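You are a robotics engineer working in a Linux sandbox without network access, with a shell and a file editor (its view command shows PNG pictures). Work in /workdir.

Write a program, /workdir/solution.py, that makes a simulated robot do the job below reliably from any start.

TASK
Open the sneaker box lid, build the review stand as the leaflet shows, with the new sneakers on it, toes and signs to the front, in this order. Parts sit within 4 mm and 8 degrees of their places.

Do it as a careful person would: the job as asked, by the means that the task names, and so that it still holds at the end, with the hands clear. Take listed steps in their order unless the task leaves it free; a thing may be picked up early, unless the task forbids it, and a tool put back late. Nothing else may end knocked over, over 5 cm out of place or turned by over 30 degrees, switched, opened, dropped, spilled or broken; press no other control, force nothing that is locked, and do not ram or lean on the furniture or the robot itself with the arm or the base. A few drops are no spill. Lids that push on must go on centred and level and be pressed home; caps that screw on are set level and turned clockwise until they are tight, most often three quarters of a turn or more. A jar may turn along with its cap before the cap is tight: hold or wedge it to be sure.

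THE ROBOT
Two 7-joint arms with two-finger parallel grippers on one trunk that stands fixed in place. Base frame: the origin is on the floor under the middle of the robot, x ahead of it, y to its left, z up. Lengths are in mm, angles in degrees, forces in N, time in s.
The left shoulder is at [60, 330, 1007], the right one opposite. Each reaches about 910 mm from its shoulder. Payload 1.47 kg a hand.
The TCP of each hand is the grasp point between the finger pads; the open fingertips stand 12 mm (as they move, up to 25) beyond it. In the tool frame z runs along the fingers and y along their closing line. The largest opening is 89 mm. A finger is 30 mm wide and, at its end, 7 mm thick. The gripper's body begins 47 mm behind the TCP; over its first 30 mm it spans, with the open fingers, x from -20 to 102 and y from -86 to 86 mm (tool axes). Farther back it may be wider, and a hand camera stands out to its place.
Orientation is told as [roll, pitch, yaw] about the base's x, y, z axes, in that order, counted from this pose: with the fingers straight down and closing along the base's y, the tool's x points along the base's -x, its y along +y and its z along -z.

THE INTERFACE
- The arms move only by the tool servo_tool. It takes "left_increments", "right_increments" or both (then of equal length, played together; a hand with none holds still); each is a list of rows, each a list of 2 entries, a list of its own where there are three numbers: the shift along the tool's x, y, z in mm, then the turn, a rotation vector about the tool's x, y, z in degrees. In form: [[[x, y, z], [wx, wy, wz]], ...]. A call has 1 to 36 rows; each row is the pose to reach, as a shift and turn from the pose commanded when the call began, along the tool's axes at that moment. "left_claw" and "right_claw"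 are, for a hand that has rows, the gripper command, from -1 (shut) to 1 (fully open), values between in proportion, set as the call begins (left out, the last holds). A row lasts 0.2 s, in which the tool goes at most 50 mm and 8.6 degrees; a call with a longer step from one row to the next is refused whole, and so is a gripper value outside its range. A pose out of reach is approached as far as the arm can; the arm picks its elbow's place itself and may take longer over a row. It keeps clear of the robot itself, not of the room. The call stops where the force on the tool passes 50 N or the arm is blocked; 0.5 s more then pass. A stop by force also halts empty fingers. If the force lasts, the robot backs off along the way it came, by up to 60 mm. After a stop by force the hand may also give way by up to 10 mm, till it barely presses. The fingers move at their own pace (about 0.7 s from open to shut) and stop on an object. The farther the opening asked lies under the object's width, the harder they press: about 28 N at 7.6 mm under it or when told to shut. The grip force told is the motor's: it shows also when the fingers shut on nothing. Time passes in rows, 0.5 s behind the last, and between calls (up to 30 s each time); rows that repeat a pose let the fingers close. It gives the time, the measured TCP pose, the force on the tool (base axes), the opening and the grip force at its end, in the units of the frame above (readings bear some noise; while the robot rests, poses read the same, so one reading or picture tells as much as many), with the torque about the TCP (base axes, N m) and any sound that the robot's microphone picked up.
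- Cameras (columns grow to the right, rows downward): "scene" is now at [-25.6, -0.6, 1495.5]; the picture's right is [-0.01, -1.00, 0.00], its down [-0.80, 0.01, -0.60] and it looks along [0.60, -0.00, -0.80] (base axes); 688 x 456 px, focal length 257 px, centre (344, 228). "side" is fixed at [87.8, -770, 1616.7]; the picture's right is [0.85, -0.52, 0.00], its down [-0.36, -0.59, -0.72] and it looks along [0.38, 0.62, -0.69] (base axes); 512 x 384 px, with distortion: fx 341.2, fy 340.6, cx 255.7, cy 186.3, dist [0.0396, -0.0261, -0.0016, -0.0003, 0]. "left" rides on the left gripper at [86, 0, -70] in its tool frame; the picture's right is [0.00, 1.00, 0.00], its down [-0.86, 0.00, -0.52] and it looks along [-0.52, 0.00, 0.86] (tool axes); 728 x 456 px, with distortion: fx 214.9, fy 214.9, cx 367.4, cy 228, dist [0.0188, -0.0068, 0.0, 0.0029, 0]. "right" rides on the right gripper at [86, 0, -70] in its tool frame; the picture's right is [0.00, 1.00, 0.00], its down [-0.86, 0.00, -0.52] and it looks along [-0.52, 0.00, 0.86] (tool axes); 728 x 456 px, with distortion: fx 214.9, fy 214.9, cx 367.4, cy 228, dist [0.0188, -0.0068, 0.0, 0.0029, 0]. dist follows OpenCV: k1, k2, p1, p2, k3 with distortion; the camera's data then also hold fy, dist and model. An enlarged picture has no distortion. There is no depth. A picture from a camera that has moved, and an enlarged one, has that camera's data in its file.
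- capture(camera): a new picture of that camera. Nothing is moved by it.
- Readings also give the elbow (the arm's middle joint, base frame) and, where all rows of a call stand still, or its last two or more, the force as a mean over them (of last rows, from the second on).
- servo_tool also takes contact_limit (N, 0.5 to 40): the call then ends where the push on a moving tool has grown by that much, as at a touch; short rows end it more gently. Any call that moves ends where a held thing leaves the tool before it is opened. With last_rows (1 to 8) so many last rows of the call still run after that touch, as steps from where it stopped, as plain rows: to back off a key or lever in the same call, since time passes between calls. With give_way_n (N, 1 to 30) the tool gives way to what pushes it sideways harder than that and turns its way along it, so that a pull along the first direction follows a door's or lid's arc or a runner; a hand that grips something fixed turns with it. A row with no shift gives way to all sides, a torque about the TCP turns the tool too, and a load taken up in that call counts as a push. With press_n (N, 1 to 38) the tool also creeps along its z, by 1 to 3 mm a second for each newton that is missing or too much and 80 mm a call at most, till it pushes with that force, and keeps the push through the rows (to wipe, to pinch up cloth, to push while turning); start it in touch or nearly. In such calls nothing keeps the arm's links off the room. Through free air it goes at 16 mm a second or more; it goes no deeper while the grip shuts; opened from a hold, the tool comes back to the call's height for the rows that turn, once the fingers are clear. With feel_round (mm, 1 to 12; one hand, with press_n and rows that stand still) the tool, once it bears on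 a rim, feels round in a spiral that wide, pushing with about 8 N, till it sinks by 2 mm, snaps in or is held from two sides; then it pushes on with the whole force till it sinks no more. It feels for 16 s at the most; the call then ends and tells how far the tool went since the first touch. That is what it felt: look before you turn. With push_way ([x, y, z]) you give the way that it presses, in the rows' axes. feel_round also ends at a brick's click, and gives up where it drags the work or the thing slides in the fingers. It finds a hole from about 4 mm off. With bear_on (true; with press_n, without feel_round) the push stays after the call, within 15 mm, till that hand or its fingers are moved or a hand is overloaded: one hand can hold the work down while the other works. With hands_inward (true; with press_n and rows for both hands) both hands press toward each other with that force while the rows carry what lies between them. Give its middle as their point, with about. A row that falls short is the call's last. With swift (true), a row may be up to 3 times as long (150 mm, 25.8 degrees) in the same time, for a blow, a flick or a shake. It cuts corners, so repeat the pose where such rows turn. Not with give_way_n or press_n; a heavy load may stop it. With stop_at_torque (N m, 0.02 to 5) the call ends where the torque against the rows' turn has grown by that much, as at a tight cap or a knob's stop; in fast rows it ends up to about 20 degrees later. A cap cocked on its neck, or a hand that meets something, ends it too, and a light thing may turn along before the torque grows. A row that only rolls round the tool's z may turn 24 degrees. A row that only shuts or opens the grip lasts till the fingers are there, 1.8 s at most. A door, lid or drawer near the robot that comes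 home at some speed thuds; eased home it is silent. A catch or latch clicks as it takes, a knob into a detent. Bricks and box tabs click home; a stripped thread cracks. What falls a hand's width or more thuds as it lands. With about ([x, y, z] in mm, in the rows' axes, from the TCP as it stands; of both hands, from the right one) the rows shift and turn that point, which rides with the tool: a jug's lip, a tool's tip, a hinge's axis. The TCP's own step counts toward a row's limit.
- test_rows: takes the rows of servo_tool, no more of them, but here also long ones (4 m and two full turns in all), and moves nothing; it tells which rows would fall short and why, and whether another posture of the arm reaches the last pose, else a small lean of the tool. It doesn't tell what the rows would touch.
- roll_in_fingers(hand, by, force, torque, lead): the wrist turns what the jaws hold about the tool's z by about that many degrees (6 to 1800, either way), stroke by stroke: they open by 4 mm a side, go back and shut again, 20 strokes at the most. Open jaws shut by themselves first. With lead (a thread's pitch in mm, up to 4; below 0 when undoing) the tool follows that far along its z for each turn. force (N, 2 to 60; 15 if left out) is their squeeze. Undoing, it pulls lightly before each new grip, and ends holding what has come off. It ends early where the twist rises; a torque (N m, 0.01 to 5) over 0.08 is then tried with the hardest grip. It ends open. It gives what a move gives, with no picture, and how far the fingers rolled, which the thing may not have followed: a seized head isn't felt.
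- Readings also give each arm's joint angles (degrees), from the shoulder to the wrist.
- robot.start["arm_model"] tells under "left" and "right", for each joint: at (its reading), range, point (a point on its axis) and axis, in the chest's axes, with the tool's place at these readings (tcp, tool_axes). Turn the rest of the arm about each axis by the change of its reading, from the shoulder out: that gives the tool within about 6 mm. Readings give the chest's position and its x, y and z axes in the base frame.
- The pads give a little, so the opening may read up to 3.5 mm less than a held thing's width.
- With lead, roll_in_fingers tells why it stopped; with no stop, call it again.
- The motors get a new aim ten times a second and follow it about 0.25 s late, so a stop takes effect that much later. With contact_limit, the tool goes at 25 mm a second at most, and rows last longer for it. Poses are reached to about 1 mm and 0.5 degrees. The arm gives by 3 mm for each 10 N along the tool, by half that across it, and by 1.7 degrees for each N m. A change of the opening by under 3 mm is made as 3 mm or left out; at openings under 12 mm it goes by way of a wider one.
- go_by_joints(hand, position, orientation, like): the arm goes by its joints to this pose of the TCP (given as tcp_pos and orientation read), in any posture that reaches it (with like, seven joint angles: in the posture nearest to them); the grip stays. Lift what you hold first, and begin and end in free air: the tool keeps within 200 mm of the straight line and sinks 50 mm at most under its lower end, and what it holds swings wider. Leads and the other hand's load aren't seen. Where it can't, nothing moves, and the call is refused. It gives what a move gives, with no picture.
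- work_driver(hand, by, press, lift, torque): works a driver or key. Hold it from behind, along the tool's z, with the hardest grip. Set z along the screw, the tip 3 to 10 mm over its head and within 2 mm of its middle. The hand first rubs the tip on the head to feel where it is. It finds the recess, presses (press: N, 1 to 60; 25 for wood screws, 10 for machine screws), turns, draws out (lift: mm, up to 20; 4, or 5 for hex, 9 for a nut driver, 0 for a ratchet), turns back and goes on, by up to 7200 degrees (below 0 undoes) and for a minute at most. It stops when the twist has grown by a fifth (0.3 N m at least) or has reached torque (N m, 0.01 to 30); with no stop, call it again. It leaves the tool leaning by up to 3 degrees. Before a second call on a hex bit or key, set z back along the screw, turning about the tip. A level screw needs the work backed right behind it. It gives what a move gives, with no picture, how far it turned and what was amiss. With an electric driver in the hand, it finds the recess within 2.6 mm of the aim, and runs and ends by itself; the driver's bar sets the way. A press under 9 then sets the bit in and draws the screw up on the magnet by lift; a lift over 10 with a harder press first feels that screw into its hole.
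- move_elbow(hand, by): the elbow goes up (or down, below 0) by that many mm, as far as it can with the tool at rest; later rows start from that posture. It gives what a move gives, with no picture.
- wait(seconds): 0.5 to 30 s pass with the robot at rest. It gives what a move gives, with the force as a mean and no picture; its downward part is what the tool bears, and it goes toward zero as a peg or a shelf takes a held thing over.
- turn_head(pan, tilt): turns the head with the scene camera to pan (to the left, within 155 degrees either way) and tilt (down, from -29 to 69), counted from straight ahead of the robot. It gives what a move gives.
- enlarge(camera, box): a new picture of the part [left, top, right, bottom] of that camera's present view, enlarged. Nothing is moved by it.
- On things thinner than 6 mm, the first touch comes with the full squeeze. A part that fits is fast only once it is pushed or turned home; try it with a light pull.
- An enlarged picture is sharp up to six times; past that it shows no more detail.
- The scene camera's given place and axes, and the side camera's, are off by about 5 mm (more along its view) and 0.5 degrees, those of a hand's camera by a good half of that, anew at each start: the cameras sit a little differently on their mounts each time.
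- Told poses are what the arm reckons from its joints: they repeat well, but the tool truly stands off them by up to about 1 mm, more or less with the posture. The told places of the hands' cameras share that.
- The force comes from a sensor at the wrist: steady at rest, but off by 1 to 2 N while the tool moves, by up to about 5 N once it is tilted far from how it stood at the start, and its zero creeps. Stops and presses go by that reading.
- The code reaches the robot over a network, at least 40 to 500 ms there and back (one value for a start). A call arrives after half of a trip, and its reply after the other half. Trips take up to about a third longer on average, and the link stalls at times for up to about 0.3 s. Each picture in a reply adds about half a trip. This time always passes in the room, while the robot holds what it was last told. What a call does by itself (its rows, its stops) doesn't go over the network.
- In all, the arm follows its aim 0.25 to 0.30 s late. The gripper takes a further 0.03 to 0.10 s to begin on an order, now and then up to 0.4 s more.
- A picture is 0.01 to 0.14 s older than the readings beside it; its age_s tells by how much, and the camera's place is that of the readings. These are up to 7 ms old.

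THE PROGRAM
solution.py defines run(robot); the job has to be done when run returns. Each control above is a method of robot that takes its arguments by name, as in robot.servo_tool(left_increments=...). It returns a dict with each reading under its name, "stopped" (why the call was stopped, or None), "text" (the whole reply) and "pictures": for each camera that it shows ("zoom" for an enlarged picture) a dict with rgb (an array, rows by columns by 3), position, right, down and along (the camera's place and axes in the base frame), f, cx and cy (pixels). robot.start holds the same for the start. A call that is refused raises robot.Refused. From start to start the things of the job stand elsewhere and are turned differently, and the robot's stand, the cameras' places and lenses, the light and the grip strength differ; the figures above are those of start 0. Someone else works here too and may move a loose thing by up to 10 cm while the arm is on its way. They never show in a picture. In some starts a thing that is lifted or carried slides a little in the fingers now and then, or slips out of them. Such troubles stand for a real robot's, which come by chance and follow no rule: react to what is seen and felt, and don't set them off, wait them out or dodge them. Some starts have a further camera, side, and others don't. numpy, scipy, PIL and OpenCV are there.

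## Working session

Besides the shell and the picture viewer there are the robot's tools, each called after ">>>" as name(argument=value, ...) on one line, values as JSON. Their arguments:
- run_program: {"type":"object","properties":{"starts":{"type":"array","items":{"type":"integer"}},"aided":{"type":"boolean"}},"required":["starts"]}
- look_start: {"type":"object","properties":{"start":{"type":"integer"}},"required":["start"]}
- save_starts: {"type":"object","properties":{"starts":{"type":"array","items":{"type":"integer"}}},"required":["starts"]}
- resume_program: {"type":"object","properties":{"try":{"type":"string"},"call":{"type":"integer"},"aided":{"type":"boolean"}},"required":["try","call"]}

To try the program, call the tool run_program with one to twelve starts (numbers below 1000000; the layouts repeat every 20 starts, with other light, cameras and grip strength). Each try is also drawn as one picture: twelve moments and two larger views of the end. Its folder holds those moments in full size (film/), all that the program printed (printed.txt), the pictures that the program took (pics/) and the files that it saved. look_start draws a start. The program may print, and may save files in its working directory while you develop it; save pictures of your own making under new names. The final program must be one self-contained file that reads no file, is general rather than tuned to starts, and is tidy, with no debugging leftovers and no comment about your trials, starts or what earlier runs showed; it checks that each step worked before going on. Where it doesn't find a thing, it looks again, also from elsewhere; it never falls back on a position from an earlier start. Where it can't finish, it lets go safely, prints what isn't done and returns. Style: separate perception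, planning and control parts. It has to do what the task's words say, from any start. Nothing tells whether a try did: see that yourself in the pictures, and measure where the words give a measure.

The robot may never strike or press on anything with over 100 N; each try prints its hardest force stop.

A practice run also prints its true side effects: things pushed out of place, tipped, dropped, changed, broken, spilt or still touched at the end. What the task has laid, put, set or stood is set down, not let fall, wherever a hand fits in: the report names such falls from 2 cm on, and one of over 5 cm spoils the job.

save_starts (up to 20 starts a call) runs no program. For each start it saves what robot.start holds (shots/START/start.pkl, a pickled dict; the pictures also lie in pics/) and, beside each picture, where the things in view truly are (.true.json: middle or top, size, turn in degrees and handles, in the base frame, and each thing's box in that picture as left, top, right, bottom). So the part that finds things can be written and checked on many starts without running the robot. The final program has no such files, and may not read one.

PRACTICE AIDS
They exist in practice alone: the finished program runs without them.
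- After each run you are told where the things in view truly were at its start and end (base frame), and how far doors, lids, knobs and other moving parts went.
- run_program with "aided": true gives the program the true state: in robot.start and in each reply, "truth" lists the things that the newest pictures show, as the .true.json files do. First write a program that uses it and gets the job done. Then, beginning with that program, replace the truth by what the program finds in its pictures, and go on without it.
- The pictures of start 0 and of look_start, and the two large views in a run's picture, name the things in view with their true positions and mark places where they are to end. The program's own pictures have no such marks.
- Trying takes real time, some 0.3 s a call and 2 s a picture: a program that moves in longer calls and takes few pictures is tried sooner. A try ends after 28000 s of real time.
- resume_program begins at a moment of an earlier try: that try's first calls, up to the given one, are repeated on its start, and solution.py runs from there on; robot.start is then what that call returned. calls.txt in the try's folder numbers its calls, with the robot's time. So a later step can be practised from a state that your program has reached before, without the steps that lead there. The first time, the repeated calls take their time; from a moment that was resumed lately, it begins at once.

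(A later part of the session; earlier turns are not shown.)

```bash
cd /workdir && cat src/a_geometry.py src/b_models.py
```

```text
"""Open a sneaker box, build the review stand of the leaflet and put the sneakers on it.

Parts of this file: geometry, models of the things, perception, planning, control, the job.
Lengths are in mm and angles in degrees; a pose is a 4 x 4 matrix in the robot's base frame.
"""
import collections
import functools
import itertools

import cv2
import numpy as np
from scipy.spatial import ConvexHull
from scipy.spatial.transform import Rotation

# ======================================================================================
# Geometry
# ======================================================================================

EX, EY, EZ = np.eye(3)


def turn(vector):
    """Rotation matrix of a rotation vector."""
    return cv2.Rodrigues(np.radians(np.asarray(vector, float)))[0]


def turn_vector(matrix):
    return Rotation.from_matrix(matrix[:3, :3]).as_rotvec(degrees=True)


def rx(angle):
    return turn([angle, 0, 0])


def ry(angle):
    return turn([0, angle, 0])


def rz(angle):
    return turn([0, 0, angle])


def pose(position=(0, 0, 0), rotation=None):
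    result = np.eye(4)
    result[:3, 3] = position
    if rotation is not None:
        result[:3, :3] = rotation
    return result


def inverse(frame):
    return np.linalg.inv(frame)


def apply(frame, points):
    return np.asarray(points, float) @ frame[:3, :3].T + frame[:3, 3]


def shifted(frame, shift):
    return pose(frame[:3, 3] + shift, frame[:3, :3])


def raised(frame, height):
    return shifted(frame, height * EZ)


def turned(frame, rotation, about):
    """The pose after a rotation, given in base axes, about a point."""
    return pose(about + rotation @ (frame[:3, 3] - about), rotation @ frame[:3, :3])


def apart(first, second):
    """Distance and angle between two poses."""
    cosine = (np.sum(first[:3, :3] * second[:3, :3]) - 1) / 2
    return np.linalg.norm(first[:3, 3] - second[:3, 3]), np.degrees(np.arccos(np.clip(cosine, -1, 1)))


def between(first, second, share):
    twist = turn_vector(first[:3, :3].T @ second[:3, :3])
    return pose(first[:3, 3] + share * (second[:3, 3] - first[:3, 3]), first[:3, :3] @ turn(share * twist))


def evenly(corners, step, angle=8.0):
    """Poses after the first corner, through the others, at most a step and an angle apart."""
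    path = []
    for start, end in zip(corners, corners[1:]):
        distance, twist = apart(start, end)
        if distance > 0.01 or twist > 0.01:
            count = int(np.ceil(max(distance / step, twist / angle)))
            path += [between(start, end, k / count) for k in range(1, count + 1)]
    return path or [corners[-1]]


def swept(points, frames):
    return np.vstack([apply(frame, points) for frame in frames])


def wrap(angle):
    return (angle + 180) % 360 - 180


def heading(frame):
    return np.degrees(np.arctan2(frame[1, 0], frame[0, 0]))


def lean(frame):
    return np.degrees(np.arccos(np.clip(frame[2, 2], -1, 1)))


def unit(vectors):
    vectors = np.asarray(vectors, float)
    return vectors / np.maximum(np.linalg.norm(vectors, axis=-1, keepdims=True), 1e-9)


def grid(*axes):
    return np.stack(np.meshgrid(*axes, indexing="ij"), -1).reshape(-1, len(axes)).astype(float)


def along(corners, step):
    """Points and directions at even steps along a line of straight pieces."""
    corners = np.asarray(corners, float)
    points, ways = [], []
    for start, end in zip(corners, corners[1:]):
        count = max(1, round(np.linalg.norm(end - start) / step))
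        points.append(start + np.outer((np.arange(count) + 0.5) / count, end - start))
        ways.append(np.tile(unit(end - start), (count, 1)))
    return np.vstack(points), np.vstack(ways)


class Solid:
    """A convex body, given by its corners."""

    def __init__(self, corners):
        self.corners = np.asarray(corners, float)
        planes = ConvexHull(self.corners).equations
        planes = planes[np.unique(planes.round(4) + 0.0, axis=0, return_index=True)[1]]
        self.normals, self.offsets = planes[:, :3], planes[:, 3]

    def distance(self, points):
        """Below zero inside; outside never more than the true distance."""
        return (points @ self.normals.T + self.offsets).max(-1)

    def blocks(self, eye, points, margin):
        """Which points the body, grown by the margin, hides from the eye."""
        start = self.normals @ eye + self.offsets - margin
        slope = (points - eye) @ self.normals.T
        slope[np.abs(slope) < 1e-9] = 1e-9
        crossing = -start / slope
        enters = np.where(slope < 0, crossing, 0).max(1)
        leaves = np.where(slope > 0, crossing, 1).min(1)
        return np.maximum(enters, 0) < np.minimum(leaves, 1)

    def edges(self):
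        on_face = np.abs(self.corners @ self.normals.T + self.offsets) < 1e-3
        pairs = itertools.combinations(range(len(self.corners)), 2)
        return [self.corners[[i, j]] for i, j in pairs if (on_face[i] & on_face[j]).sum() >= 2]

    def surface(self, step):
        """Points on the corners, edges and faces, about a step apart."""
        lattice = grid(*(np.arange(low, high + step, step) for low, high in
                         zip(self.corners.min(0), self.corners.max(0))))
        depths = lattice @ self.normals.T + self.offsets
        lattice -= depths.max(1, keepdims=True) * self.normals[depths.argmax(1)]
        on_faces = lattice[(np.abs(depths.max(1)) <= step / 2) & (self.distance(lattice) < 0.01)]
        return np.vstack([self.corners, on_faces] + [along(ends, step)[0] for ends in self.edges()])


def block(xs, ys, zs):
    return Solid(grid(xs, ys, zs))


def stack(*layers):
    """A solid through centred rectangles, each given as half x, half y and height."""
    return Solid(np.vstack([grid((-x, x), (-y, y), (z,)) for x, y, z in layers]))


def rectangle(x, y, half_x, half_y, z):
    return [(x + i * half_x, y + j * half_y, z) for i, j in ((1, 1), (-1, 1), (-1, -1), (1, -1), (1, 1))]


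def rounded(half_x, half_y, radius, z):
    line = [(i * (half_x - radius) + radius * np.cos(a), j * (half_y - radius) + radius * np.sin(a), z)
            for k, (i, j) in enumerate(((1, 1), (-1, 1), (-1, -1), (1, -1)))
            for a in np.radians(90 * k + np.array([0, 30, 60, 90]))]
    return line + line[:1]


def mirrored(half):
    """A line, or a set of corners, continued on the other side of y = 0."""
    return [(x, -y, z) for x, y, z in half[::-1]] + list(half[half[0][1] == 0:])


class Shape:
    """Solids, and the lines that a picture shows of them, as points with directions.

    Lines still count as seen when they lie as deep in the solids as sunk tells. A line with a bulge
    is one side of a round tube: it shows that far beside its points.
    """

    def __init__(self, solids, step=3.0, lines=None, sunk=0.25, bulges=None):
        self.solids, self.sunk = solids, sunk
        self.corners = np.vstack([solid.corners for solid in solids])
        self.low, self.high = self.corners.min(0), self.corners.max(0)
        self.middle = (self.low + self.high) / 2
        self.radius = np.linalg.norm(self.corners - self.middle, axis=1).max()
        samples = self.own_edges(step) if lines is None else [along(line, step) for line in lines]
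        self.points, self.ways = (np.vstack([np.zeros((0, 3))] + [sample[k] for sample in samples]) for k in (0, 1))
        self.bulges = np.repeat(bulges, [len(points) for points, _ in samples]) if bulges else 0 * self.points[:, 0]

    def own_edges(self, step):
        """The solids' edges, without seams that lie inside the shape or flat on it."""
        ring = np.radians(np.arange(7.5, 360, 15))
        samples = []
        for ends in (ends for solid in self.solids for ends in solid.edges()):
            if np.linalg.norm(ends[1] - ends[0]) < 4:
                continue
            points, ways = along(ends, step)
            across = np.linalg.svd(ways[:1])[2][1:]
            probes = points[:, None] + 0.3 * np.c_[np.cos(ring), np.sin(ring)] @ across
            inside = (self.distance(probes) < 0).sum(1)
            keep = (np.abs(inside - 12) > 1) & (inside < 22)
            samples.append((points[keep], ways[keep]))
        return samples

    def distance(self, points):
        return np.min([solid.distance(points) for solid in self.solids], axis=0)

    def blocks(self, eye, points, margin):
        return np.any([solid.blocks(eye, points, margin) for solid in self.solids], axis=0)

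    def lines_from(self, eye, most=10000):
        """The points and directions of the lines as they show to the eye."""
        points, ways, bulges = (values[::len(values) // most + 1] for values in (self.points, self.ways, self.bulges))
        points = points + bulges[:, None] * unit(np.cross(ways, points - eye))
        seen = ~self.blocks(eye, points, -self.sunk) | (bulges != 0)
        return points[seen], ways[seen]


def joined(members):
    """One shape out of several, each given with its pose."""
    whole = Shape([Solid(apply(frame, solid.corners)) for shape, frame in members for solid in shape.solids],
                  lines=[], sunk=max(shape.sunk for shape, _ in members))
    whole.points = np.vstack([apply(frame, shape.points) for shape, frame in members])
    whole.ways = np.vstack([shape.ways @ frame[:3, :3].T for shape, frame in members])
    whole.bulges = np.concatenate([shape.bulges for shape, _ in members])
    return whole


# ======================================================================================
# Models: the hand, the fixtures and the parts
# ======================================================================================

FULL_GAP = 88.8
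CAMERA, SIGHT = np.array([86.0, 0, -70]), ry(-19) @ EZ  # in the tool's frame; the sight passes the fingers


def fingertip(gap):
    """How far beyond the TCP the fingertips stand at this opening."""
    return np.sqrt(55 ** 2 - (gap / 2 - 9) ** 2) - 30.04


@functools.cache
def hand_shape(gap):
    """The gripper with its camera and wrist, in the tool's frame; the fingers come first."""
    inner, tip = gap / 2, fingertip(gap)
    swing = np.radians(40.15) - np.arcsin((inner - 9) / 55)
    knuckle = (35 + 51 * np.cos(swing) - 20 * np.sin(swing), -91 + 51 * np.sin(swing) + 20 * np.cos(swing))
    finger = [(inner, tip), (inner + 7, tip), (inner + 13, tip - 9), (inner + 15, tip - 47), (inner, tip - 42)]
    links = [(inner + 2, tip - 45), (inner + 15, tip - 42), (inner + 32, tip - 58), knuckle, (40, -98), (10, -78)]
    solids = [Solid([(x, side * y, z) for y, z in outline for x in (-half, half)])
              for outline, half in ((finger, 15.5), (links, 9)) for side in (1, -1)]
    bracket = np.vstack([grid((30, 44), (-7, 7), (-128, -116)), grid((80, 95), (-7, 7), (-95, -85))])
    solids += [stack((21, 35, -45), (22, 49, -55), (36, 50, -134), (40, 40, -160)),
               block((-54, -30), (-16, 16), (-117, -77)), block((73, 108), (-13, 13), (-97, -60)),
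               Solid(bracket), Solid(rounded(45, 45, 44, -150) + rounded(45, 45, 44, -290))]
    return Shape(solids, lines=[])


@functools.cache
def hand_points(gap):
    solids = hand_shape(gap).solids
    return np.vstack([solid.surface(step) for solid, step in zip(solids, [7, 7] + [12] * 6 + [18])])


class Grip:
    """A way to hold a part: a point between the pads, the closing line, the width there, how far
    behind the fingertips the point may lie, and how much this grip is disliked. A grip that
    reaches into a hollow has one way in, given as a turn about the closing line."""

    def __init__(self, point, axis, width, depths, dislike=0.0, way_in=None):
        self.point, self.axis = np.array(point, float), np.array(axis, float)
        self.width, self.depths, self.dislike, self.way_in = width, depths, dislike, way_in


class Kind:
    """A sort of thing. Twins are poses that are the same to the job; likes have the same outline
    but show the ink, a patch of print, elsewhere."""

    def __init__(self, name, shape, colours=(), twins=(), grips=(), likes=(), ink=None):
        self.name, self.shape, self.colours, self.grips, self.ink = name, shape, colours, grips, ink
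        self.twins, self.likes = [np.eye(4), *twins], [np.eye(4), *likes]

    def skin(self):
        step = max(8, self.shape.radius / 12)
        points = np.vstack([self.shape.corners] + [solid.surface(step) for solid in self.shape.solids])
        return points[np.unique(np.round(2 * points / step), axis=0, return_index=True)[1]]

    def steady(self):
        """The ways that it lies safely on a level top, as poses over the origin."""
        filling = grid(*(np.linspace(low, high, 42)[1::2] for low, high in zip(self.shape.low, self.shape.high)))
        centre = filling[self.shape.distance(filling) < 0].mean(0)
        hull, ups = Solid(self.shape.corners), []
        for normal in hull.normals[np.argsort(hull.normals[:, 2])]:
            sideways = np.linalg.svd(normal[None])[2][1:]
            pulls = normal + 0.12 * np.vstack([sideways, -sideways])
            falls = -(hull.normals @ centre + hull.offsets) / np.maximum(pulls @ hull.normals.T, 1e-9)
            known = any((twin[:3, :3] @ up) @ normal < -0.99 for twin in self.twins for up in ups)
            if np.all(hull.normals[falls.argmin(1)] @ normal > 0.999) and not known:
                ups.append(-normal)
        return [self.lying(up) for up in ups]

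    def rests(self):
        """The poses in which it may be found, upright first."""
        return [np.eye(4)] + [rest for rest in self.steady if lean(rest) > 1]

    def lying(self, up):
        if up[2] > 0.999:
            return np.eye(4)
        rotation = Rotation.align_vectors([EZ], [up])[0].as_matrix()
        return pose((*-(rotation @ self.shape.middle)[:2], -(self.shape.corners @ up).min()), rotation)


class Thing:
    """A thing in its pose, with the things that move along with it."""

    def __init__(self, kind, frame):
        self.kind, self.frame, self.riders = kind, frame, []

    def move(self, frame):
        change = frame @ inverse(self.frame)
        self.frame = frame
        for rider in self.riders:
            rider.frame = change @ rider.frame

    @property
    def middle(self):
        return apply(self.frame, self.kind.shape.middle)

    @property
    def corners(self):
        return apply(self.frame, self.kind.shape.corners)


def distances(points, things, enough):
    """How far each point is from the nearest thing, up to what is enough."""
    result, low, high = np.full(len(points), float(enough)), points.min(0) - enough, points.max(0) + enough
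    for thing in things:
        shape, corners = thing.kind.shape, thing.corners
        if np.all(corners.min(0) < high) and np.all(corners.max(0) > low):
            local = apply(inverse(thing.frame), points)
            near = ((local > shape.low - enough) & (local < shape.high + enough)).all(1)
            if near.any():
                result[near] = np.minimum(result[near], shape.distance(local[near]))
    return result


def clearance(points, things, enough=25.0):
    return distances(points, things, enough).min()


def bar(name, length, colour, heights):
    ends = stack((6.5, 6.5, 0), (8, 8, 1.5), (8, 8, length - 1.5), (6.5, 6.5, length))
    quarters = [pose(rotation=rz(angle)) for angle in (0, 90, 180, 270)]
    twins = quarters[1:] + [quarter @ pose((0, 0, length), rx(180)) for quarter in quarters]
    grips = [Grip((0, 0, z), axis, 16, (7, 13, 20), dislike) for axis in (EX, EY)
             for height, dislike in heights for z in {height, length - height}]
    return Kind(name, Shape([ends], 2.5 if length < 100 else 4), [colour], twins, grips)


def lips(front, back, outer):
    """The two raised sides of a rest."""
    return [Solid([(x, side * y, z) for xs, ys, z in (((front, back), (outer - 4, outer), 25),
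                                                       ((front + 3, back - 3), (outer - 1.6, outer), 33))
                   for x in xs for y in ys]) for side in (1, -1)]


SOCKET = block((-14, 14), (-14, 14), (0, 18))
HALF_TURN = pose(rotation=rz(180))

SHORT_POST = bar("short post", 50, "metal", [(45, 2), (41, 0), (36, 0)])
LONG_POST = bar("long post", 90, "metal", [(76, 0), (62, 0)])
MAST = bar("mast", 190, "black", [(170, 3), (150, 0), (120, 0)])
PLATE = Kind("score plate", Shape([block((-2.4, 2.4), (-34.8, 34.8), (0, 44))], 2.5),
             ["white"], likes=[HALF_TURN, pose((0, 0, 44), rx(180)), pose((0, 0, 44), ry(180))],
             ink=grid([-2.6], range(-18, 19), range(25, 37, 2)),
             grips=[Grip((0, y, 38), EX, 5, (8, 12), abs(y)) for y in (0, -7, 7)] + [Grip((0, 0, 36), EY, 70, (6, 11), 15)])
TOE_REST = Kind("toe rest", Shape([SOCKET, block((-21, 21), (-52, 52), (18, 25))] + lips(-21, 21, 52)),
                ["white"], [HALF_TURN], [Grip((0, 0, 21.5), EX, 42, (7, 12))])
HEEL_REST = Kind("heel rest", Shape([SOCKET, block((-24, 23.5), (-40, 40), (18, 25)),
                                     block((23, 28), (-36, 36), (18, 25)), block((27, 30.5), (-36, 36), (21.6, 39))]
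                                    + lips(-24, 23.5, 40)),
                 ["red"],
                 grips=[Grip((0, 0, 25), EY, 80, (8, 14)), Grip((3.25, 0, 23), EX, 54.5, (8, 13), 5)])
SIGN = Kind("title sign", Shape([block((-14, 14), (-14, 14), (0, 17)), block((-4, 4), (-60, 60), (17, 67))]),
            ["yellow"], likes=[HALF_TURN], ink=grid([-4.1], range(-48, 49, 2), range(40, 57, 2)),
            grips=[Grip((0, 0, 52), EX, 8, (10, 18))])

# A right sneaker, toe toward -x. The seams, the collar and the bulk are given for one side.
SOLE = [(124.2, 0, 5), (120.4, -14, 8), (111.5, -25.5, 7), (96.5, -31.3, 5), (22, -31.2, 1), (-10, -34.8, 2),
        (-42, -42.7, 4), (-65, -43.8, 5), (-93.5, -36.3, 12), (-113, -25.7, 14.5), (-121.7, -15, 15.5), (-125, -2, 18),
        (-120, 9.5, 17), (-109.7, 22, 15.5), (-90, 34.3, 10.7), (-67.5, 42.3, 8), (-42.7, 44.3, 6.5), (-9.6, 42, 7),
        (28, 36.3, 3), (65, 32.5, 6), (97, 31.5, 6), (112, 24.5, 7), (120.4, 14, 8), (124.2, 0, 5)]
MUDGUARD = [(73, -30, 42), (38, -27.5, 45.5), (9, -30.2, 42), (-31, -38.4, 32.7), (-57.5, -40, 26.7), (-82.6, -35.3, 26.2),
            (-101.2, -27.4, 36.7), (-112, -16, 43.7), (-114, -3.3, 44.8), (-109.6, 10.4, 41.8), (-98.3, 23.2, 34.6),
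            (-81.7, 33.3, 26.4), (-57, 39.4, 27), (-31, 40, 33), (9.5, 35.5, 41.4), (42.5, 31.2, 44.5), (73, 29, 42)]
SEAMS = [[(-54.7, 0, 63.2), (-54.8, 13, 61.9), (-54.9, 22.2, 56.7), (-7, 22.2, 60.8), (36, 22.5, 66.9)],
         [(-5.6, 23.2, 61), (-20.7, 29.7, 52.6), (-33.2, 23.4, 57.9), (-33.1, 33.1, 47.9), (-20.5, 37, 43.3),
          (0, 30.4, 54.1), (20.3, 34.2, 45.8), (42, 28.8, 56.7), (62.4, 29.6, 48.3), (80.5, 26.8, 57)],
         [(7, 24.5, 61), (20.6, 30, 55.1), (37.7, 24.9, 64.1)], [(115.3, 0, 62.7), (113.9, 6.6, 61.9), (110, 7.1, 71.8)],
         [(120.9, 0, 24.3), (116.8, 13, 25), (108.4, 23, 23.6), (95.2, 27.6, 23.3), (65.2, 29.9, 23.8), (73.6, 28.4, 41),
          (84.7, 24, 62.8)]]
COLLAR = [(109, 0, 80.6), (106.2, 8.8, 78.6), (99, 15.9, 74.4), (88.6, 20.9, 70.1), (75.5, 23.4, 67), (60.8, 23.2, 67.4),
          (48.4, 20.3, 70.9)]
BULK = [(-60, 40, 0), (-10, 33, 0), (25, 30, 0), (110, 20, 0), (-123, 7, 31), (-102, 13, 51), (-78, 15, 58), (-10, 8, 72),
        (24, 8, 79), (50, 24, 72), (74, 28, 68), (100, 20, 76), (113, 7, 83)]
TONGUE = [(26, 19, 66), (42, 19, 66), (33, 17, 87), (42, 15, 90)]


def sneaker(name, foot):
    """A sneaker is held by the wall of its collar; foot is 1 for the right one and -1 for the left."""
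    lines = ([np.multiply(line, (1, foot, 1)) for line in (SOLE, MUDGUARD)]
             + [np.multiply(line, (1, side, 1)) for line in SEAMS for side in (1, -1)])
    hull = np.vstack(lines + [mirrored(BULK)])
    solids = [Solid(hull[(hull[:, 0] > low) & (hull[:, 0] < high)]) for low, high in ((-126, -7), (-21, 39), (20, 126))]
    shape = Shape(solids + [Solid(mirrored(TONGUE))], 4, lines + 2 * [mirrored(COLLAR)], 2.5, [0] * len(lines) + [4.5, -4.5])
    grips = [Grip((x, side * (34.9 - 0.15 * x), z), rz(-5.5 * side) @ rx(5.5 * side) @ EY, 8, (14,), way_in=-tilt)
             for x, z, tilt in ((66, 52, 0), (74, 56, 15), (82, 60, 30), (84, 64, 40)) for side in (1, -1)]
    return Kind(name, shape, ["purple", "yellow"], grips=grips)


SHOES = (sneaker("right sneaker", 1), sneaker("left sneaker", -1))

BOARD_TOP, BASE_TOP, HOLE_DEPTH, SOCKET_DEPTH = 716, 24, 18, 15
HOLES = {"short": [(98, 62), (-34, 62)], "long": [(98, -62), (-34, -62)], "mast": [(108, 0)]}
SLOT = (-108, 0)


def base_lines():
    """The outline, and both rims of each opening's chamfer."""
    openings = [(*SLOT, 2.7, 35.2)] + [(*hole, 8.2, 8.2) for holes in HOLES.values() for hole in holes]
    return [rounded(130, 120, 12, BASE_TOP)] + [rectangle(x, y, half_x + wider, half_y + wider, BASE_TOP - 1.5 + wider)
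                                                for x, y, half_x, half_y in openings for wider in (0, 1.5)]


BASE = Kind("base", Shape([Solid(rounded(130, 120, 12, 0) + rounded(130, 120, 12, BASE_TOP))], 4, base_lines(), 2),
            ["walnut"])
MAT = Kind("work board", Shape([block((-150, 150), (-450, 450), (-6, 0))], 8, [rectangle(0, 0, 150, 450, 0)]))
RACK_HOLES = [(118, y) for y in range(-390, -189, 50)]
RACK = Kind("rack", Shape([block((100, 136), (-415, -165), (0, 18)), block((40, 64), (-427, -343), (0, 12))], 4,
                          [rectangle(118, -290, 18, 125, 18), rectangle(52, -385, 12, 42, 12)]
                          + [rectangle(*hole, 9.4, 9.4, 18) for hole in RACK_HOLES]))
BOARD = Kind("work board", joined([(MAT.shape, np.eye(4)), (RACK.shape, np.eye(4))]), ["grey"])
TABLE = Kind("table", Shape([block((-185, 700), (-640, 650), (-46, -6))], lines=[]))
CLUTTER = Kind("what stands behind", Shape([block((355, 700), (-640, 650), (-6, 200))], lines=[]))
LEAFLET = Kind("leaflet", Shape([Solid(mirrored([(-98, 211, 0), (-98, 211, 3), (52, 211, 262), (98, 211, 0)]))], 8,
                                [mirrored([(-98, 0, 3), (-98, 211, 3), (52, 211, 262), (52, 0, 262)])]), ["white"])
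BOX = Kind("box", Shape([block((-141.5, 141.5), (-110.5, 110.5), (84, 120)), block((-138, 138), (-105.5, 110.5), (0, 85))], 6),
           ["purple"])
OPEN_BOX = Kind("open box", Shape([block((-138, 138), (-105.5, 110.5), (0, 3))]
                                  + [block((-138, 138), (y, y + 2.5), (0, 119)) for y in (-105.5, 108)]
                                  + [block((x, x + 2.5), (-105.5, 110.5), (0, 119)) for x in (-138, 135.5)], 5,
                                  [rectangle(0, 2.5, 138 - thinner, 108 - thinner, 119) for thinner in (0, 2.5)]))
HINGE, LID_OPEN, LID_GAP = np.array([0, 110.5, 120]), 165, 75
LID = Kind("lid", Shape([block((-141.5, 141.5), (-221, 0), (-3, 0)), block((-141.5, 141.5), (-221, -218), (-36, 0))]
                        + [block((x, x + 3), (-221, 0), (-36, 0)) for x in (-141.5, 138.5)], 6,
                        [[(141.5, -10, -36), (141.5, -221, -36), (-141.5, -221, -36), (-141.5, -10, -36)]]))

FLOORS = (TABLE, MAT, BASE, OPEN_BOX)
PARTS = {SIGN: 1, HEEL_REST: 2, TOE_REST: 2, PLATE: 1, MAST: 1, LONG_POST: 2, SHORT_POST: 2}


class Step:
    """A picture of the leaflet: a part, its seat on the base, how deep it goes in, and the step that it sits on.

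    The play tells how far the seated part can shift along and turn about the seat's axes.
    """

    def __init__(self, name, kind, spot, height, depth, play, under=None):
        self.name, self.kind, self.seat = name, kind, pose((*spot, height))
        self.depth, self.play, self.under = depth, play, under


def leaflet_steps():
    floor = BASE_TOP - HOLE_DEPTH

    def in_hole(name, kind, spot):
        return Step(name, kind, spot, floor, HOLE_DEPTH, (0.4, 0.4, 0.1, 1, 1, 1))

    def on_top(name, kind, post):
        height = floor + post.kind.shape.high[2] - SOCKET_DEPTH
        return Step(name, kind, post.seat[:2, 3], height, SOCKET_DEPTH, (1.5, 1.5, 0.1, 1.5, 1.5, 2), post)

    posts = [in_hole(f"{end} {kind.name}", kind, hole) for kind, holes in ((SHORT_POST, "short"), (LONG_POST, "long"))
             for end, hole in zip(("rear", "front"), HOLES[holes])]
    heels = [on_top(f"{foot} heel rest", HEEL_REST, post) for foot, post in zip(("right", "left"), posts[0::2])]
    toes = [on_top(f"{foot} toe rest", TOE_REST, post) for foot, post in zip(("right", "left"), posts[1::2])]
    shoes = [Step(kind.name, kind, (-1.2, heel.seat[1, 3]), heel.seat[2, 3] + 25, 14, (8, 8, 0.2, 0.5, 0.5, 5))
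             for kind, heel in zip(SHOES, heels)]
    mast = in_hole("mast", MAST, HOLES["mast"][0])
    return [in_hole("score plate", PLATE, SLOT), *posts, *heels, *toes, *shoes, mast, on_top("title sign", SIGN, mast)]
```

```bash
cd /workdir && cat src/c_vision.py src/d_search.py src/e_eyes.py
```

```text
# ======================================================================================
# Perception: pictures, and the fit of a shape to their edges
# ======================================================================================

COLOURS = {  # least and most of log(red / green), log(blue / green) and log(green)
    "metal": ((-0.05, -0.30, 3.0), (0.24, 0.05, 6.0)),
    "black": ((-0.05, -0.22, 3.0), (0.20, 0.05, 4.5)),
    "grey": ((-0.05, -0.24, 4.5), (0.19, 0.05, 5.3)),
    "white": ((-0.05, -0.24, 4.8), (0.20, 0.05, 6.0)),
    "red": ((0.42, -0.40, 3.0), (2.00, 0.10, 5.3)),
    "yellow": ((-0.05, -2.00, 4.3), (0.50, -0.42, 6.0)),
    "purple": ((0.05, 0.08, 3.0), (0.70, 0.90, 5.4)),
    "walnut": ((0.17, -0.38, 4.1), (0.45, -0.10, 5.0)),
}


def likeness(level, colours):
    """How well each pixel matches one of the colours, from 0 to 1."""
    values = np.stack([level[..., 0] - level[..., 1], level[..., 2] - level[..., 1], level[..., 1]], -1)
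    matches = [np.exp(-np.sum(((values - np.clip(values, *COLOURS[name])) / [0.06, 0.06, 0.2]) ** 2, -1))
               for name in colours]
    return np.max(matches, axis=0).astype(np.float32) if colours else np.ones(level.shape[:-1], np.float32)


class View:
    """An undistorted picture with the place of its camera."""

    def __init__(self, picture, camera, mounts):
        self.camera, self.mounts = camera, mounts
        self.rgb = picture["rgb"]
        self.focal, self.centre = picture["f"], np.array([picture["cx"], picture["cy"]])
        self.size = np.array(self.rgb.shape[1::-1])
        axes = Rotation.from_matrix(np.c_[picture["right"], picture["down"], picture["along"]]).as_matrix()
        self.told = pose(picture["position"], axes)
        self.level = cv2.GaussianBlur(np.log(self.rgb.astype(np.float32) + 20), (0, 0), 0.9)
        self.own = []
        self.cache = {}

    @property
    def frame(self):
        return self.told @ self.mounts.get(self.camera, np.eye(4))

    @property
    def eye(self):
        return self.frame[:3, 3]

    def project(self, points):
        frame = self.frame
        local = (points - frame[:3, 3]) @ frame[:3, :3]
        return self.centre + self.focal * local[..., :2] / np.maximum(local[..., 2:], 1.0)

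    def on_level(self, pixels, height):
        rays = np.c_[(np.asarray(pixels, float) - self.centre) / self.focal, np.ones(len(pixels))]
        rays = rays @ self.frame[:3, :3].T
        return self.eye + rays * ((height - self.eye[2]) / np.minimum(rays[:, 2], -1e-3))[:, None]

    def scale(self, point):
        """Pixels to a millimetre at this point."""
        return self.focal / max((point - self.eye) @ self.frame[:3, 2], 1.0)

    def shows(self, points, screens=(), margin=1.0):
        """Which points lie in the picture and are hidden neither by the screens nor by the robot."""
        pixels = self.project(points)
        shown = np.all((pixels > 3) & (pixels < self.size - 4), axis=-1)
        for shape, frame in itertools.chain(screens, self.own):
            if shown.any():
                back = inverse(frame)
                shown[shown] = ~shape.blocks(apply(back, self.eye), apply(back, points[shown]), margin)
        return shown

    def read(self, image, pixels):
        pixels = np.asarray(pixels, np.float32)
        return cv2.remap(image, pixels[..., 0], pixels[..., 1], cv2.INTER_LINEAR, borderMode=cv2.BORDER_REPLICATE)


class Trace:
    """The edges that one view shows near the lines of a thing; those beside its colour count most."""

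    FAINT = 0.012

    def __init__(self, view, kind, frame, screens, reach):
        self.view, self.colours, self.scale = view, kind.colours, view.scale(apply(frame, kind.shape.middle))
        points, ways = kind.shape.lines_from(apply(inverse(frame), view.eye))
        pixels = view.project(apply(frame, points))
        runs = view.project(apply(frame, points + ways)) - pixels
        keep = view.shows(apply(frame, points), screens) & (np.linalg.norm(runs, axis=1) > 0.25 * self.scale)
        self.points, self.pixels, self.axes = points[keep], pixels[keep], np.abs(ways[keep]).argmax(1)
        self.normals = unit(runs[keep])[:, ::-1] * [1, -1]
        self.offsets = self.strengths = np.zeros((0, 1))
        if keep.any():
            self.find_edges(unit(runs[keep]), int(min(reach * self.scale + 4, 70)))

    def find_edges(self, ways, span):
        steps = np.arange(-span - 2, span + 3)
        lines = self.pixels[:, None] + steps[None, :, None] * self.normals[:, None]
        spread = np.clip(0.6 * self.scale, 1, 2.5)
        rows = [self.view.read(self.view.level, lines + k * spread * ways[:, None]) for k in (-2, -1, 0, 1, 2)]
        profile = np.mean(rows, axis=0)
        across = np.linalg.norm(profile[:, 2:] - profile[:, :-2], axis=-1) / 2
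        lengthwise = np.linalg.norm(rows[3] - rows[1], axis=-1)[:, 2:-2] / (2 * spread)
        before, here, after = across[:, :-2], across[:, 1:-1], across[:, 2:]
        peak = (here > before) & (here >= after) & (here > 1.5 * lengthwise)
        self.offsets = steps[2:-2] + np.clip((before - after) / np.minimum(2 * (before + after - 2 * here), -1e-9), -1, 1)
        tint = likeness(profile, self.colours)
        self.strengths = (peak * here ** 3 / (here ** 3 + self.FAINT ** 3)
                          * np.minimum(0.25 + np.maximum(tint[:, :-4], tint[:, 4:]), 1))

    def pull(self, frame, width):
        """For each point: how far off the edge lies, in pixels, and how sure that is."""
        now = np.sum((self.view.project(apply(frame, self.points)) - self.pixels) * self.normals, axis=1)
        misses = self.offsets - now[:, None]
        votes = self.strengths * np.exp(-0.5 * (misses / max(width * self.scale, 0.7)) ** 2)
        total = votes.sum(1)
        return (votes * misses).sum(1) / (total + 1e-9), np.minimum(total, 1)

    def slopes(self, frame, pivot):
        """How the points move along their normals with the shape's pose and with the camera's mount."""
        camera = self.view.frame
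        points = apply(frame, self.points)
        local = (points - camera[:3, 3]) @ camera[:3, :3]
        depth = -np.sum(self.normals * local[:, :2], axis=1) / local[:, 2]
        by_local = np.c_[self.normals, depth] * self.view.focal / local[:, 2:]
        by_point = by_local @ camera[:3, :3].T
        return (np.c_[by_point, np.radians(np.cross(points - pivot, by_point))],
                -np.c_[by_local, np.radians(np.cross(local, by_local))])


class Fit:
    """A pose, and a score from 0 to 1 that is high only if every view bears out the lines of every direction."""

    def __init__(self, frame, traces):
        self.frame, self.count = frame, sum(len(trace.points) for trace in traces)
        groups = [support[trace.axes == axis] for trace, support in ((one, one.pull(frame, 0.8)[1]) for one in traces)
                  for axis in set(trace.axes)]
        weights = np.sqrt([len(group) for group in groups] + [3])
        self.score = np.exp(np.average(np.log([group.mean() + 0.06 for group in groups] + [0.2]), weights=weights))


def best_fit(fits):
    return max(fits, key=lambda fit: fit.score)


def plainer_fit(plain, free):
    """The fit with less freedom, unless the other one is clearly better."""
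    return free if free.score > plain.score + 0.07 else plain


TIPPED = (30, 30, 6, 15, 15, 30)
FLAT = (30, 30, 1e-3, 1e-3, 1e-3, 30)
MOUNT_SPREAD = {"left": (5.0, 0.4), "right": (5.0, 0.4), "scene": (6.0, 0.6)}
TRUST = {"left": 1.0, "right": 1.0, "scene": 0.5}


def fit_kind(views, kind, frame, screens=(), spread=FLAT, reach=5.0, calibrate=(), basis=None):
    """Moves a thing until its lines lie on the pictures' edges.

    spread tells how far it may shift along and turn about the axes of the basis, or else about its
    middle; the cameras named in calibrate have their mounts fitted along with it.
    """
    axes = np.kron(np.eye(2), np.eye(3) if basis is None else basis[:3, :3])
    names = list(calibrate)
    stiffness = np.concatenate([spread] + [np.repeat(MOUNT_SPREAD[name], 3) for name in names]) ** -2.0
    moved = np.zeros(len(stiffness))
    mounts = views[0].mounts
    for stage in (reach, max(reach / 2.5, 1.0), 0.8):
        traces = [trace for trace in (Trace(view, kind, frame, screens, 2 * stage) for view in views)
                  if len(trace.points)]
        for width in stage * np.array([0.9, 0.9, 0.7, 0.7, 0.55, 0.55, 0.4, 0.4]):
            pivot = apply(frame, kind.shape.middle) if basis is None else basis[:3, 3]
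            matrix, vector = np.diag(stiffness), -stiffness * moved
            for trace in traces:
                misses, weights = trace.pull(frame, width)
                by_pose, by_mount = trace.slopes(frame, pivot)
                slopes = np.hstack([by_pose @ axes] + [by_mount * (name == trace.view.camera) for name in names])
                weights *= TRUST[trace.view.camera] * min(1.0, 40 / len(weights)) / (0.5 * trace.scale + 0.3) ** 2
                matrix += slopes.T @ (slopes * weights[:, None])
                vector += slopes.T @ (weights * misses)
            step = np.linalg.solve(matrix, vector)
            moved += step
            shift, twist = (axes @ step[:6]).reshape(2, 3)
            frame = shifted(turned(frame, turn(twist), pivot), shift)
            for name, change in zip(names, step[6:].reshape(-1, 6)):
                mounts[name] = mounts.get(name, np.eye(4)) @ pose(change[:3], turn(change[3:]))
    return Fit(frame, traces)


# ======================================================================================
# Perception: the search for things, and what is known of them
# ======================================================================================

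class Evidence:
    """What a view tells at a coarse grain: edges by their direction, and likeness to a kind's colours.

    What the robot or a known thing covers, and what lies outside the picture, tells nothing.
    """

    WAYS, UNKNOWN = 12, 0.3

    def __init__(self, view, kind, place, grain, known):
        self.view, self.kind = view, kind
        self.shrink = min(1.0, 2.5 / (grain * view.scale(place)))
        self.grain = max(grain * view.scale(place) * self.shrink, 1.5)
        level = cv2.resize(view.level, None, fx=self.shrink, fy=self.shrink, interpolation=cv2.INTER_AREA)
        self.size = np.array(level.shape[1::-1])
        covered = self.covered(known)
        self.layers = np.concatenate([self.edges(level, covered), likeness(level, kind.colours)[None]])
        self.layers[:-1, covered] = np.maximum(self.layers[:-1, covered], self.UNKNOWN)
        self.layers[-1, covered] = 0.6
        self.busy = self.layers[:-1].max(0) * ~covered

    def pixels(self, points):
        return (self.view.project(points) + 0.5) * self.shrink - 0.5

    def covered(self, known):
        mask = np.zeros(self.size[::-1], np.uint8)
        for shape, frame in [(thing.kind.shape, thing.frame) for thing in known if thing.kind not in BELOW] + self.view.own:
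            for solid in shape.solids:
                outline = cv2.convexHull(np.clip(self.pixels(apply(frame, solid.corners)), -9000, 9000).astype(np.int32))
                cv2.fillConvexPoly(mask, outline, 1)
        for thing in known:
            if thing.kind in BELOW:
                shape = thing.kind.shape
                for middle, way in zip(apply(thing.frame, shape.points), shape.ways @ thing.frame[:3, :3].T):
                    ends = np.clip(self.pixels(np.array([middle - 4 * way, middle + 4 * way])), -9000, 9000)
                    cv2.line(mask, *(end.round().astype(int).tolist() for end in ends), 1)
        mask = cv2.dilate(mask, np.ones((int(self.grain) + 2,) * 2, np.uint8))
        mask[[0, -1]] = mask[:, [0, -1]] = 1
        return mask > 0

    def edges(self, level, covered):
        slope_x, slope_y = (cv2.Sobel(level, cv2.CV_32F, *order, scale=0.125) for order in ((1, 0), (0, 1)))
        plain, crossed = (slope_x ** 2 - slope_y ** 2).sum(-1), 2 * (slope_x * slope_y).sum(-1)
        strength, angle = np.hypot(plain, crossed) ** 0.5, np.arctan2(crossed, plain) / 2
        here = np.stack(np.meshgrid(*(np.arange(count) for count in self.size)), -1)
        step = np.stack([np.cos(angle), np.sin(angle)], -1)
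        crest = strength >= np.maximum(self.view.read(strength, here + step), self.view.read(strength, here - step))
        strength = (crest & ~covered) * strength ** 3 / (strength ** 3 + (1.5 * Trace.FAINT) ** 3)
        disc = cv2.getStructuringElement(cv2.MORPH_ELLIPSE, (2 * round(0.8 * self.grain) + 1,) * 2)
        layers = np.array([cv2.GaussianBlur(cv2.dilate(strength * np.cos(angle - k * np.pi / self.WAYS) ** 12, disc),
                                            (0, 0), 0.4 * self.grain) for k in range(self.WAYS)])
        return np.maximum(layers - 0.7 * layers.min(0), 0)

    def lookup(self, layer, places, offsets):
        """The layers' values at the offsets from each place."""
        frame = self.view.frame
        local = (((places - frame[:3, 3]) @ frame[:3, :3]).astype(np.float32).T[:, :, None]
                 + (offsets @ frame[:3, :3]).astype(np.float32).T[:, None])
        scale = np.float32(self.view.focal * self.shrink) / np.maximum(local[2], 1)
        column, row = (np.clip(local[k] * scale + np.float32((self.view.centre[k] + 0.5) * self.shrink),
                               0, self.size[k] - 1).astype(np.int32) for k in (0, 1))
        return self.layers.ravel()[(layer * self.size[1] + row) * self.size[0] + column]

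    def promising(self, places, rest):
        """Which places show edges and the right colour nearby, or can't be seen."""
        middle = apply(rest, self.kind.shape.middle)
        span = 2 * int(0.4 * self.kind.shape.radius * self.view.scale(places.mean(0)) * self.shrink) + 3
        tint = cv2.blur(self.layers[-1], (span // 2 + 1,) * 2)
        busy = cv2.dilate(np.maximum(self.busy, self.layers[:-1].min(0) >= self.UNKNOWN), np.ones((span, span)))
        return self.view.read(((tint > 0.25) & (busy > 0.4)).astype(np.float32), self.pixels(places + middle)[:, None])[:, 0] > 0.5

    def votes(self, places, frame):
        """For the shape, posed by the frame over each place: edge support, its weight, and colour."""
        shape, there = self.kind.shape, shifted(frame, places.mean(0))
        eye = apply(inverse(there), self.view.eye)
        points, ways = shape.lines_from(eye, 150)
        runs = self.view.project(apply(there, points + ways)) - self.view.project(apply(there, points))
        lengths = np.linalg.norm(runs, axis=1) / self.view.scale(there[:3, 3])
        layers = np.round(np.arctan2(runs[:, 0], -runs[:, 1]) * self.WAYS / np.pi).astype(np.int32) % self.WAYS
        skin = self.kind.skin[::len(self.kind.skin) // 60 + 1]
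        inner = shape.middle + 0.85 * (skin[~shape.blocks(eye, skin, -shape.sunk)] - shape.middle)
        return (self.lookup(layers, places, apply(frame, points)) @ lengths, lengths.sum(),
                self.lookup(self.WAYS, places, apply(frame, inner)).mean(1))


def search(evidence, kind, places, rest, headings):
    """The likeliest poses of a thing that rests in this way on one of the places, with their scores."""
    if kind is not BOARD:
        places = places[np.mean([one.promising(places, rest) for one in evidence], axis=0) > 0.7]
    tiles = np.unique(places[:, :2] // max(120, 2 * kind.shape.radius), axis=0, return_inverse=True)[1].ravel()
    found = []
    for tile in (places[tiles == k] for k in set(tiles)):
        for frame in (pose(rotation=rz(angle)) @ rest for angle in headings):
            support, weight, tint = (np.sum(column, axis=0) for column in zip(*(one.votes(tile, frame) for one in evidence)))
            scores = support / (weight + 1) * np.minimum(0.2 + tint / len(evidence), 1)
            for _ in range(3):
                found.append((scores.max(), shifted(frame, tile[scores.argmax()])))
                scores[np.linalg.norm(tile - tile[scores.argmax()], axis=1) < 0.5 * kind.shape.radius] = 0
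    return found


def ink_seen(views, kind, frame, screens):
    """Above zero where the views show print on the kind's patch of ink, below zero where they show none."""
    points, total = apply(frame, kind.ink), 0.0
    for view in views:
        facing = unit(view.eye - points[0]) @ -frame[:3, 0]
        shown = points[view.shows(points, screens)]
        if facing > 0.2 and len(shown) > len(points) / 2:
            brightness = view.read(view.level, view.project(shown)[None])[0, :, 1]
            total += facing * (min(np.ptp(np.percentile(brightness, [12, 85])), 0.7) - 0.3)
    return total


BELOW = (TABLE, CLUTTER, MAT, RACK, BASE, OPEN_BOX)
SLIPS = [pose(7 * EZ), pose(rotation=ry(8)), pose(rotation=ry(-8))]


class World:
    """The things that have been found, and where they are."""

    SURE, LEAST = 0.6, 0.42

    def __init__(self):
        self.things = []

    def add(self, kind, frame):
        self.things.append(Thing(kind, frame))
        return self.things[-1]

    def of(self, kind):
        return [thing for thing in self.things if thing.kind is kind]

    def others(self, *skipped):
        return [thing for thing in self.things if thing not in skipped]

    def screens(self, *skipped):
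        return [(thing.kind.shape, thing.frame) for thing in self.others(*skipped)
                if thing.kind not in (TABLE, CLUTTER, MAT)]

    def floor(self, spots):
        """The spots, each lifted to the top that a thing would stand on there."""
        places = np.c_[spots, np.full(len(spots), np.nan)]
        for thing in self.things:
            if thing.kind in FLOORS:
                slab = thing.kind.shape.solids[0]
                top = thing.frame[2, 3] + slab.corners[:, 2].max()
                over = slab.distance(apply(inverse(thing.frame), np.c_[spots, np.full(len(spots), top - 1)])) < 0
                places[over, 2] = np.fmax(places[over, 2], top)
        return places[~np.isnan(places[:, 2])]

    def bears(self, kind, frame):
        """Whether one level top lies under all of a thing in this pose."""
        corners = apply(frame, kind.shape.corners)
        under = self.floor(corners[:, :2])
        return len(under) == len(corners) and np.all(np.abs(under[:, 2] - corners[:, 2].min()) < 1)

    def candidates(self, views, kind, places, grain, rests, headings=None):
        """The best few poses of a search that differ from each other."""
        evidence = [Evidence(view, kind, places.mean(0), grain, self.things) for view in views]
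        found = []
        for rest in rests:
            upright = [same for same in kind.twins + kind.likes[1:] if np.allclose(rest[2, :3] @ same[:3, :3], rest[2, :3])]
            reach = np.linalg.norm(apply(rest, kind.shape.corners)[:, :2], axis=1).max()
            span = 360 / len(upright)
            turns = np.linspace(0, span, int(span / min(np.degrees(1.8 * grain / reach), 15)) + 1, endpoint=False)
            found += search(evidence, kind, places, rest, turns if headings is None else headings)
        chosen = []
        for score, frame in sorted(found, key=lambda pair: -pair[0])[:300]:
            if len(chosen) < 16 and not any(self.alike(kind, frame, other, 4 * grain, 25) for _, other in chosen):
                chosen.append((score, frame))
        return chosen

    @staticmethod
    def alike(kind, first, second, distance, angle):
        centre = pose(kind.shape.middle)
        return any(np.all(np.array(apart(first @ twin @ centre, second @ centre)) < (distance, angle))
                   for twin in kind.twins)

    def settle(self, views, kind, frame, skipped=(), reach=4.0, tipping=False):
        """The best pose near a guess: as it rests there or, where the pictures differ, tipped."""
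        screens = self.screens(*skipped)
        best = best_fit(fit_kind(views, kind, frame, screens, FLAT, width) for width in (reach, 1.8))
        if tipping and best.score < self.SURE:
            centre = apply(frame, kind.shape.middle)
            tipped = best_fit(fit_kind(views, kind, turned(frame, turn(tip), centre), screens, TIPPED, reach + 1)
                              for tip in ((0, 0, 0), (13, 0, 0), (-13, 0, 0), (0, 13, 0), (0, -13, 0)))
            best = plainer_fit(best, tipped)
        return best

    def is_free(self, kind, frame):
        """Whether no known part lies where this one would."""
        core = kind.shape.middle + 0.6 * (kind.skin - kind.shape.middle)
        return clearance(apply(frame, core), [thing for thing in self.things if thing.kind.grips], 1) > 0

    def facing(self, views, kind, frame):
        """Of the poses with the same outline, the one whose print lies where the views show it."""
        if kind.ink is None:
            return frame
        return max((frame @ like for like in kind.likes), key=lambda option: ink_seen(views, kind, option, self.screens()))

    def fits(self, views, kind, places, rests, headings=None):
        """The fits of a search, the best first."""
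        grain = float(np.clip(kind.shape.radius / 28, 3, 7))
        found = self.candidates(views, kind, places, grain, rests, headings)[:16 if kind in PARTS else 4]
        fits = [self.settle(views, kind, frame, reach=grain + 1, tipping=k < 4 and kind in (HEEL_REST, TOE_REST))
                for k, (_, frame) in enumerate(found)]
        return sorted(fits, key=lambda fit: -fit.score)

    def find(self, views, kind, count, places, rests, least=LEAST):
        """Adds things that the views show on the places until there are as many as the count."""
        for fit in self.fits(views, kind, places, rests) if len(self.of(kind)) < count else []:
            if len(self.of(kind)) < count and fit.score > least and self.is_free(kind, fit.frame):
                self.add(kind, self.facing(views, kind, fit.frame))

    def find_pair(self, views, places):
        """Adds both sneakers, if the views show two, and tells the feet apart by their lines."""
        self.find(views, SHOES[0], 2, places, SHOES[0].rests[:1])
        pair = self.of(SHOES[0])
        self.things = self.others(*pair)
        if len(pair) == 2:
            def merit(fits):
                as_worn = apply(inverse(fits[0].frame), fits[1].frame[:3, 3])[1] < 0
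                return fits[0].score + fits[1].score + 0.04 * as_worn

            orders = [[self.settle(views, kind, thing.frame) for kind, thing in zip(SHOES, order)] for order in (pair, pair[::-1])]
            for kind, fit in zip(SHOES, max(orders, key=merit)):
                self.add(kind, fit.frame)
        return len(pair)

    def fit_held(self, views, kind, tool, hold):
        """A part's pose in the tool's frame. It can slide and swing between the pads; a sneaker also squashes."""
        def fit(spread, reach, start=np.eye(4)):
            return fit_kind(views, kind, tool @ start @ hold, self.screens(), spread, reach, basis=tool)

        if kind in SHOES:
            squashes = [np.diag([1, share, 1, 1]) for share in (0.84, 0.855, 0.87, 0.885, 0.9, 0.93, 0.96, 1)]
            fits = {fit((3, 1.5, 3, 3, 5, 3), reach, squash): squash for squash in squashes for reach in (2, 5)}
            best = best_fit(fits)
            squash = fits[best]
            if best.score < self.SURE - 0.1:
                best = best_fit([best] + [fit((5, 1.5, 5, 3, 8, 3), 5, start @ squash) for start in SLIPS])
            best.frame = best.frame @ inverse(hold) @ inverse(squash) @ hold
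        else:
            slid = best_fit(fit((4, 0.3, 4, 0.3, 5, 0.3), reach, start) for start in [np.eye(4)] + SLIPS for reach in (2, 5))
            best = plainer_fit(fit((0.2, 0.1, 0.1, 0.1, 0.3, 0.1), 1.5), slid)
        return inverse(tool) @ best.frame if best.score > 0.35 else None

    def track(self, views, thing, span=0):
        """Measures a thing anew, and looks for it within the span if it isn't plainly there; tells whether it was seen."""
        known, kind = self.things, thing.kind
        self.things = self.others(thing)
        best = self.settle(views, kind, thing.frame, tipping=bool(kind.grips))
        if span and best.score < self.SURE:
            spots = thing.frame[:2, 3] + grid(*[np.arange(-span, span + 1, max(3, kind.shape.radius / 35))] * 2)
            places = self.floor(spots) if kind.grips else np.c_[spots, np.full(len(spots), thing.frame[2, 3])]
            headings = None if kind.grips else heading(thing.frame) + np.arange(-40, 41, 4)
            rivals = self.fits(views, kind, places, kind.rests if kind.grips else [np.eye(4)], headings)
            best = best_fit([best] + [fit for fit in rivals if fit.score > best.score + 0.1
                                      and (not kind.grips or self.is_free(kind, fit.frame))])
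        self.things = known
        if best.score > self.LEAST:
            thing.move(best.frame)
        return best.score > self.LEAST


class Eyes:
    """Takes enlarged pictures, and knows the cameras' mounts and what the robot hides from them."""

    def __init__(self, link, hands):
        self.link, self.hands, self.mounts = link, hands, {}
        self.plain = {name: View(link.robot.start["pictures"][name], name, {}) for name in ("scene", *hands)}
        self.riding = {side: inverse(hand.frame) @ self.plain[side].told for side, hand in hands.items()}

    def face(self, target):
        offset = target - self.plain["scene"].eye
        pan, tilt = np.degrees([np.arctan2(offset[1], offset[0]), np.arctan2(-offset[2], np.hypot(*offset[:2]))])
        self.link.call("turn_head", pan=float(pan), tilt=float(min(tilt, 68)))
        self.plain["scene"] = View(self.link.call("capture", camera="scene")["pictures"]["scene"], "scene", {})

    def look(self, camera, target, half):
        """A view of what lies within half a span of the target."""
        plain = self.plain[camera]
        if camera in self.hands:
            plain.told = self.hands[camera].frame @ self.riding[camera]
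        reach = plain.size / 2 * np.clip(2 * half * plain.scale(target) / plain.size[1], 1 / 6, 1)
        centre = np.clip(plain.project(target), reach, plain.size - reach)
        reply = self.link.call("enlarge", camera=camera, box=np.r_[centre - reach, centre + reach].round().astype(int).tolist())
        view = View(reply["pictures"]["zoom"], camera, self.mounts)
        for side, hand in self.hands.items():
            gripper = hand_shape(round(hand.gap))
            view.own += ([(Shape(gripper.solids[:5], lines=[]), hand.frame)] if side == camera else
                         [(gripper, hand.frame), (hand.arm.shape(hand.reading("joint angles")), np.eye(4))])
            if hand.load:
                view.own.append((hand.load.kind.shape, hand.frame @ hand.hold))
        return view
```

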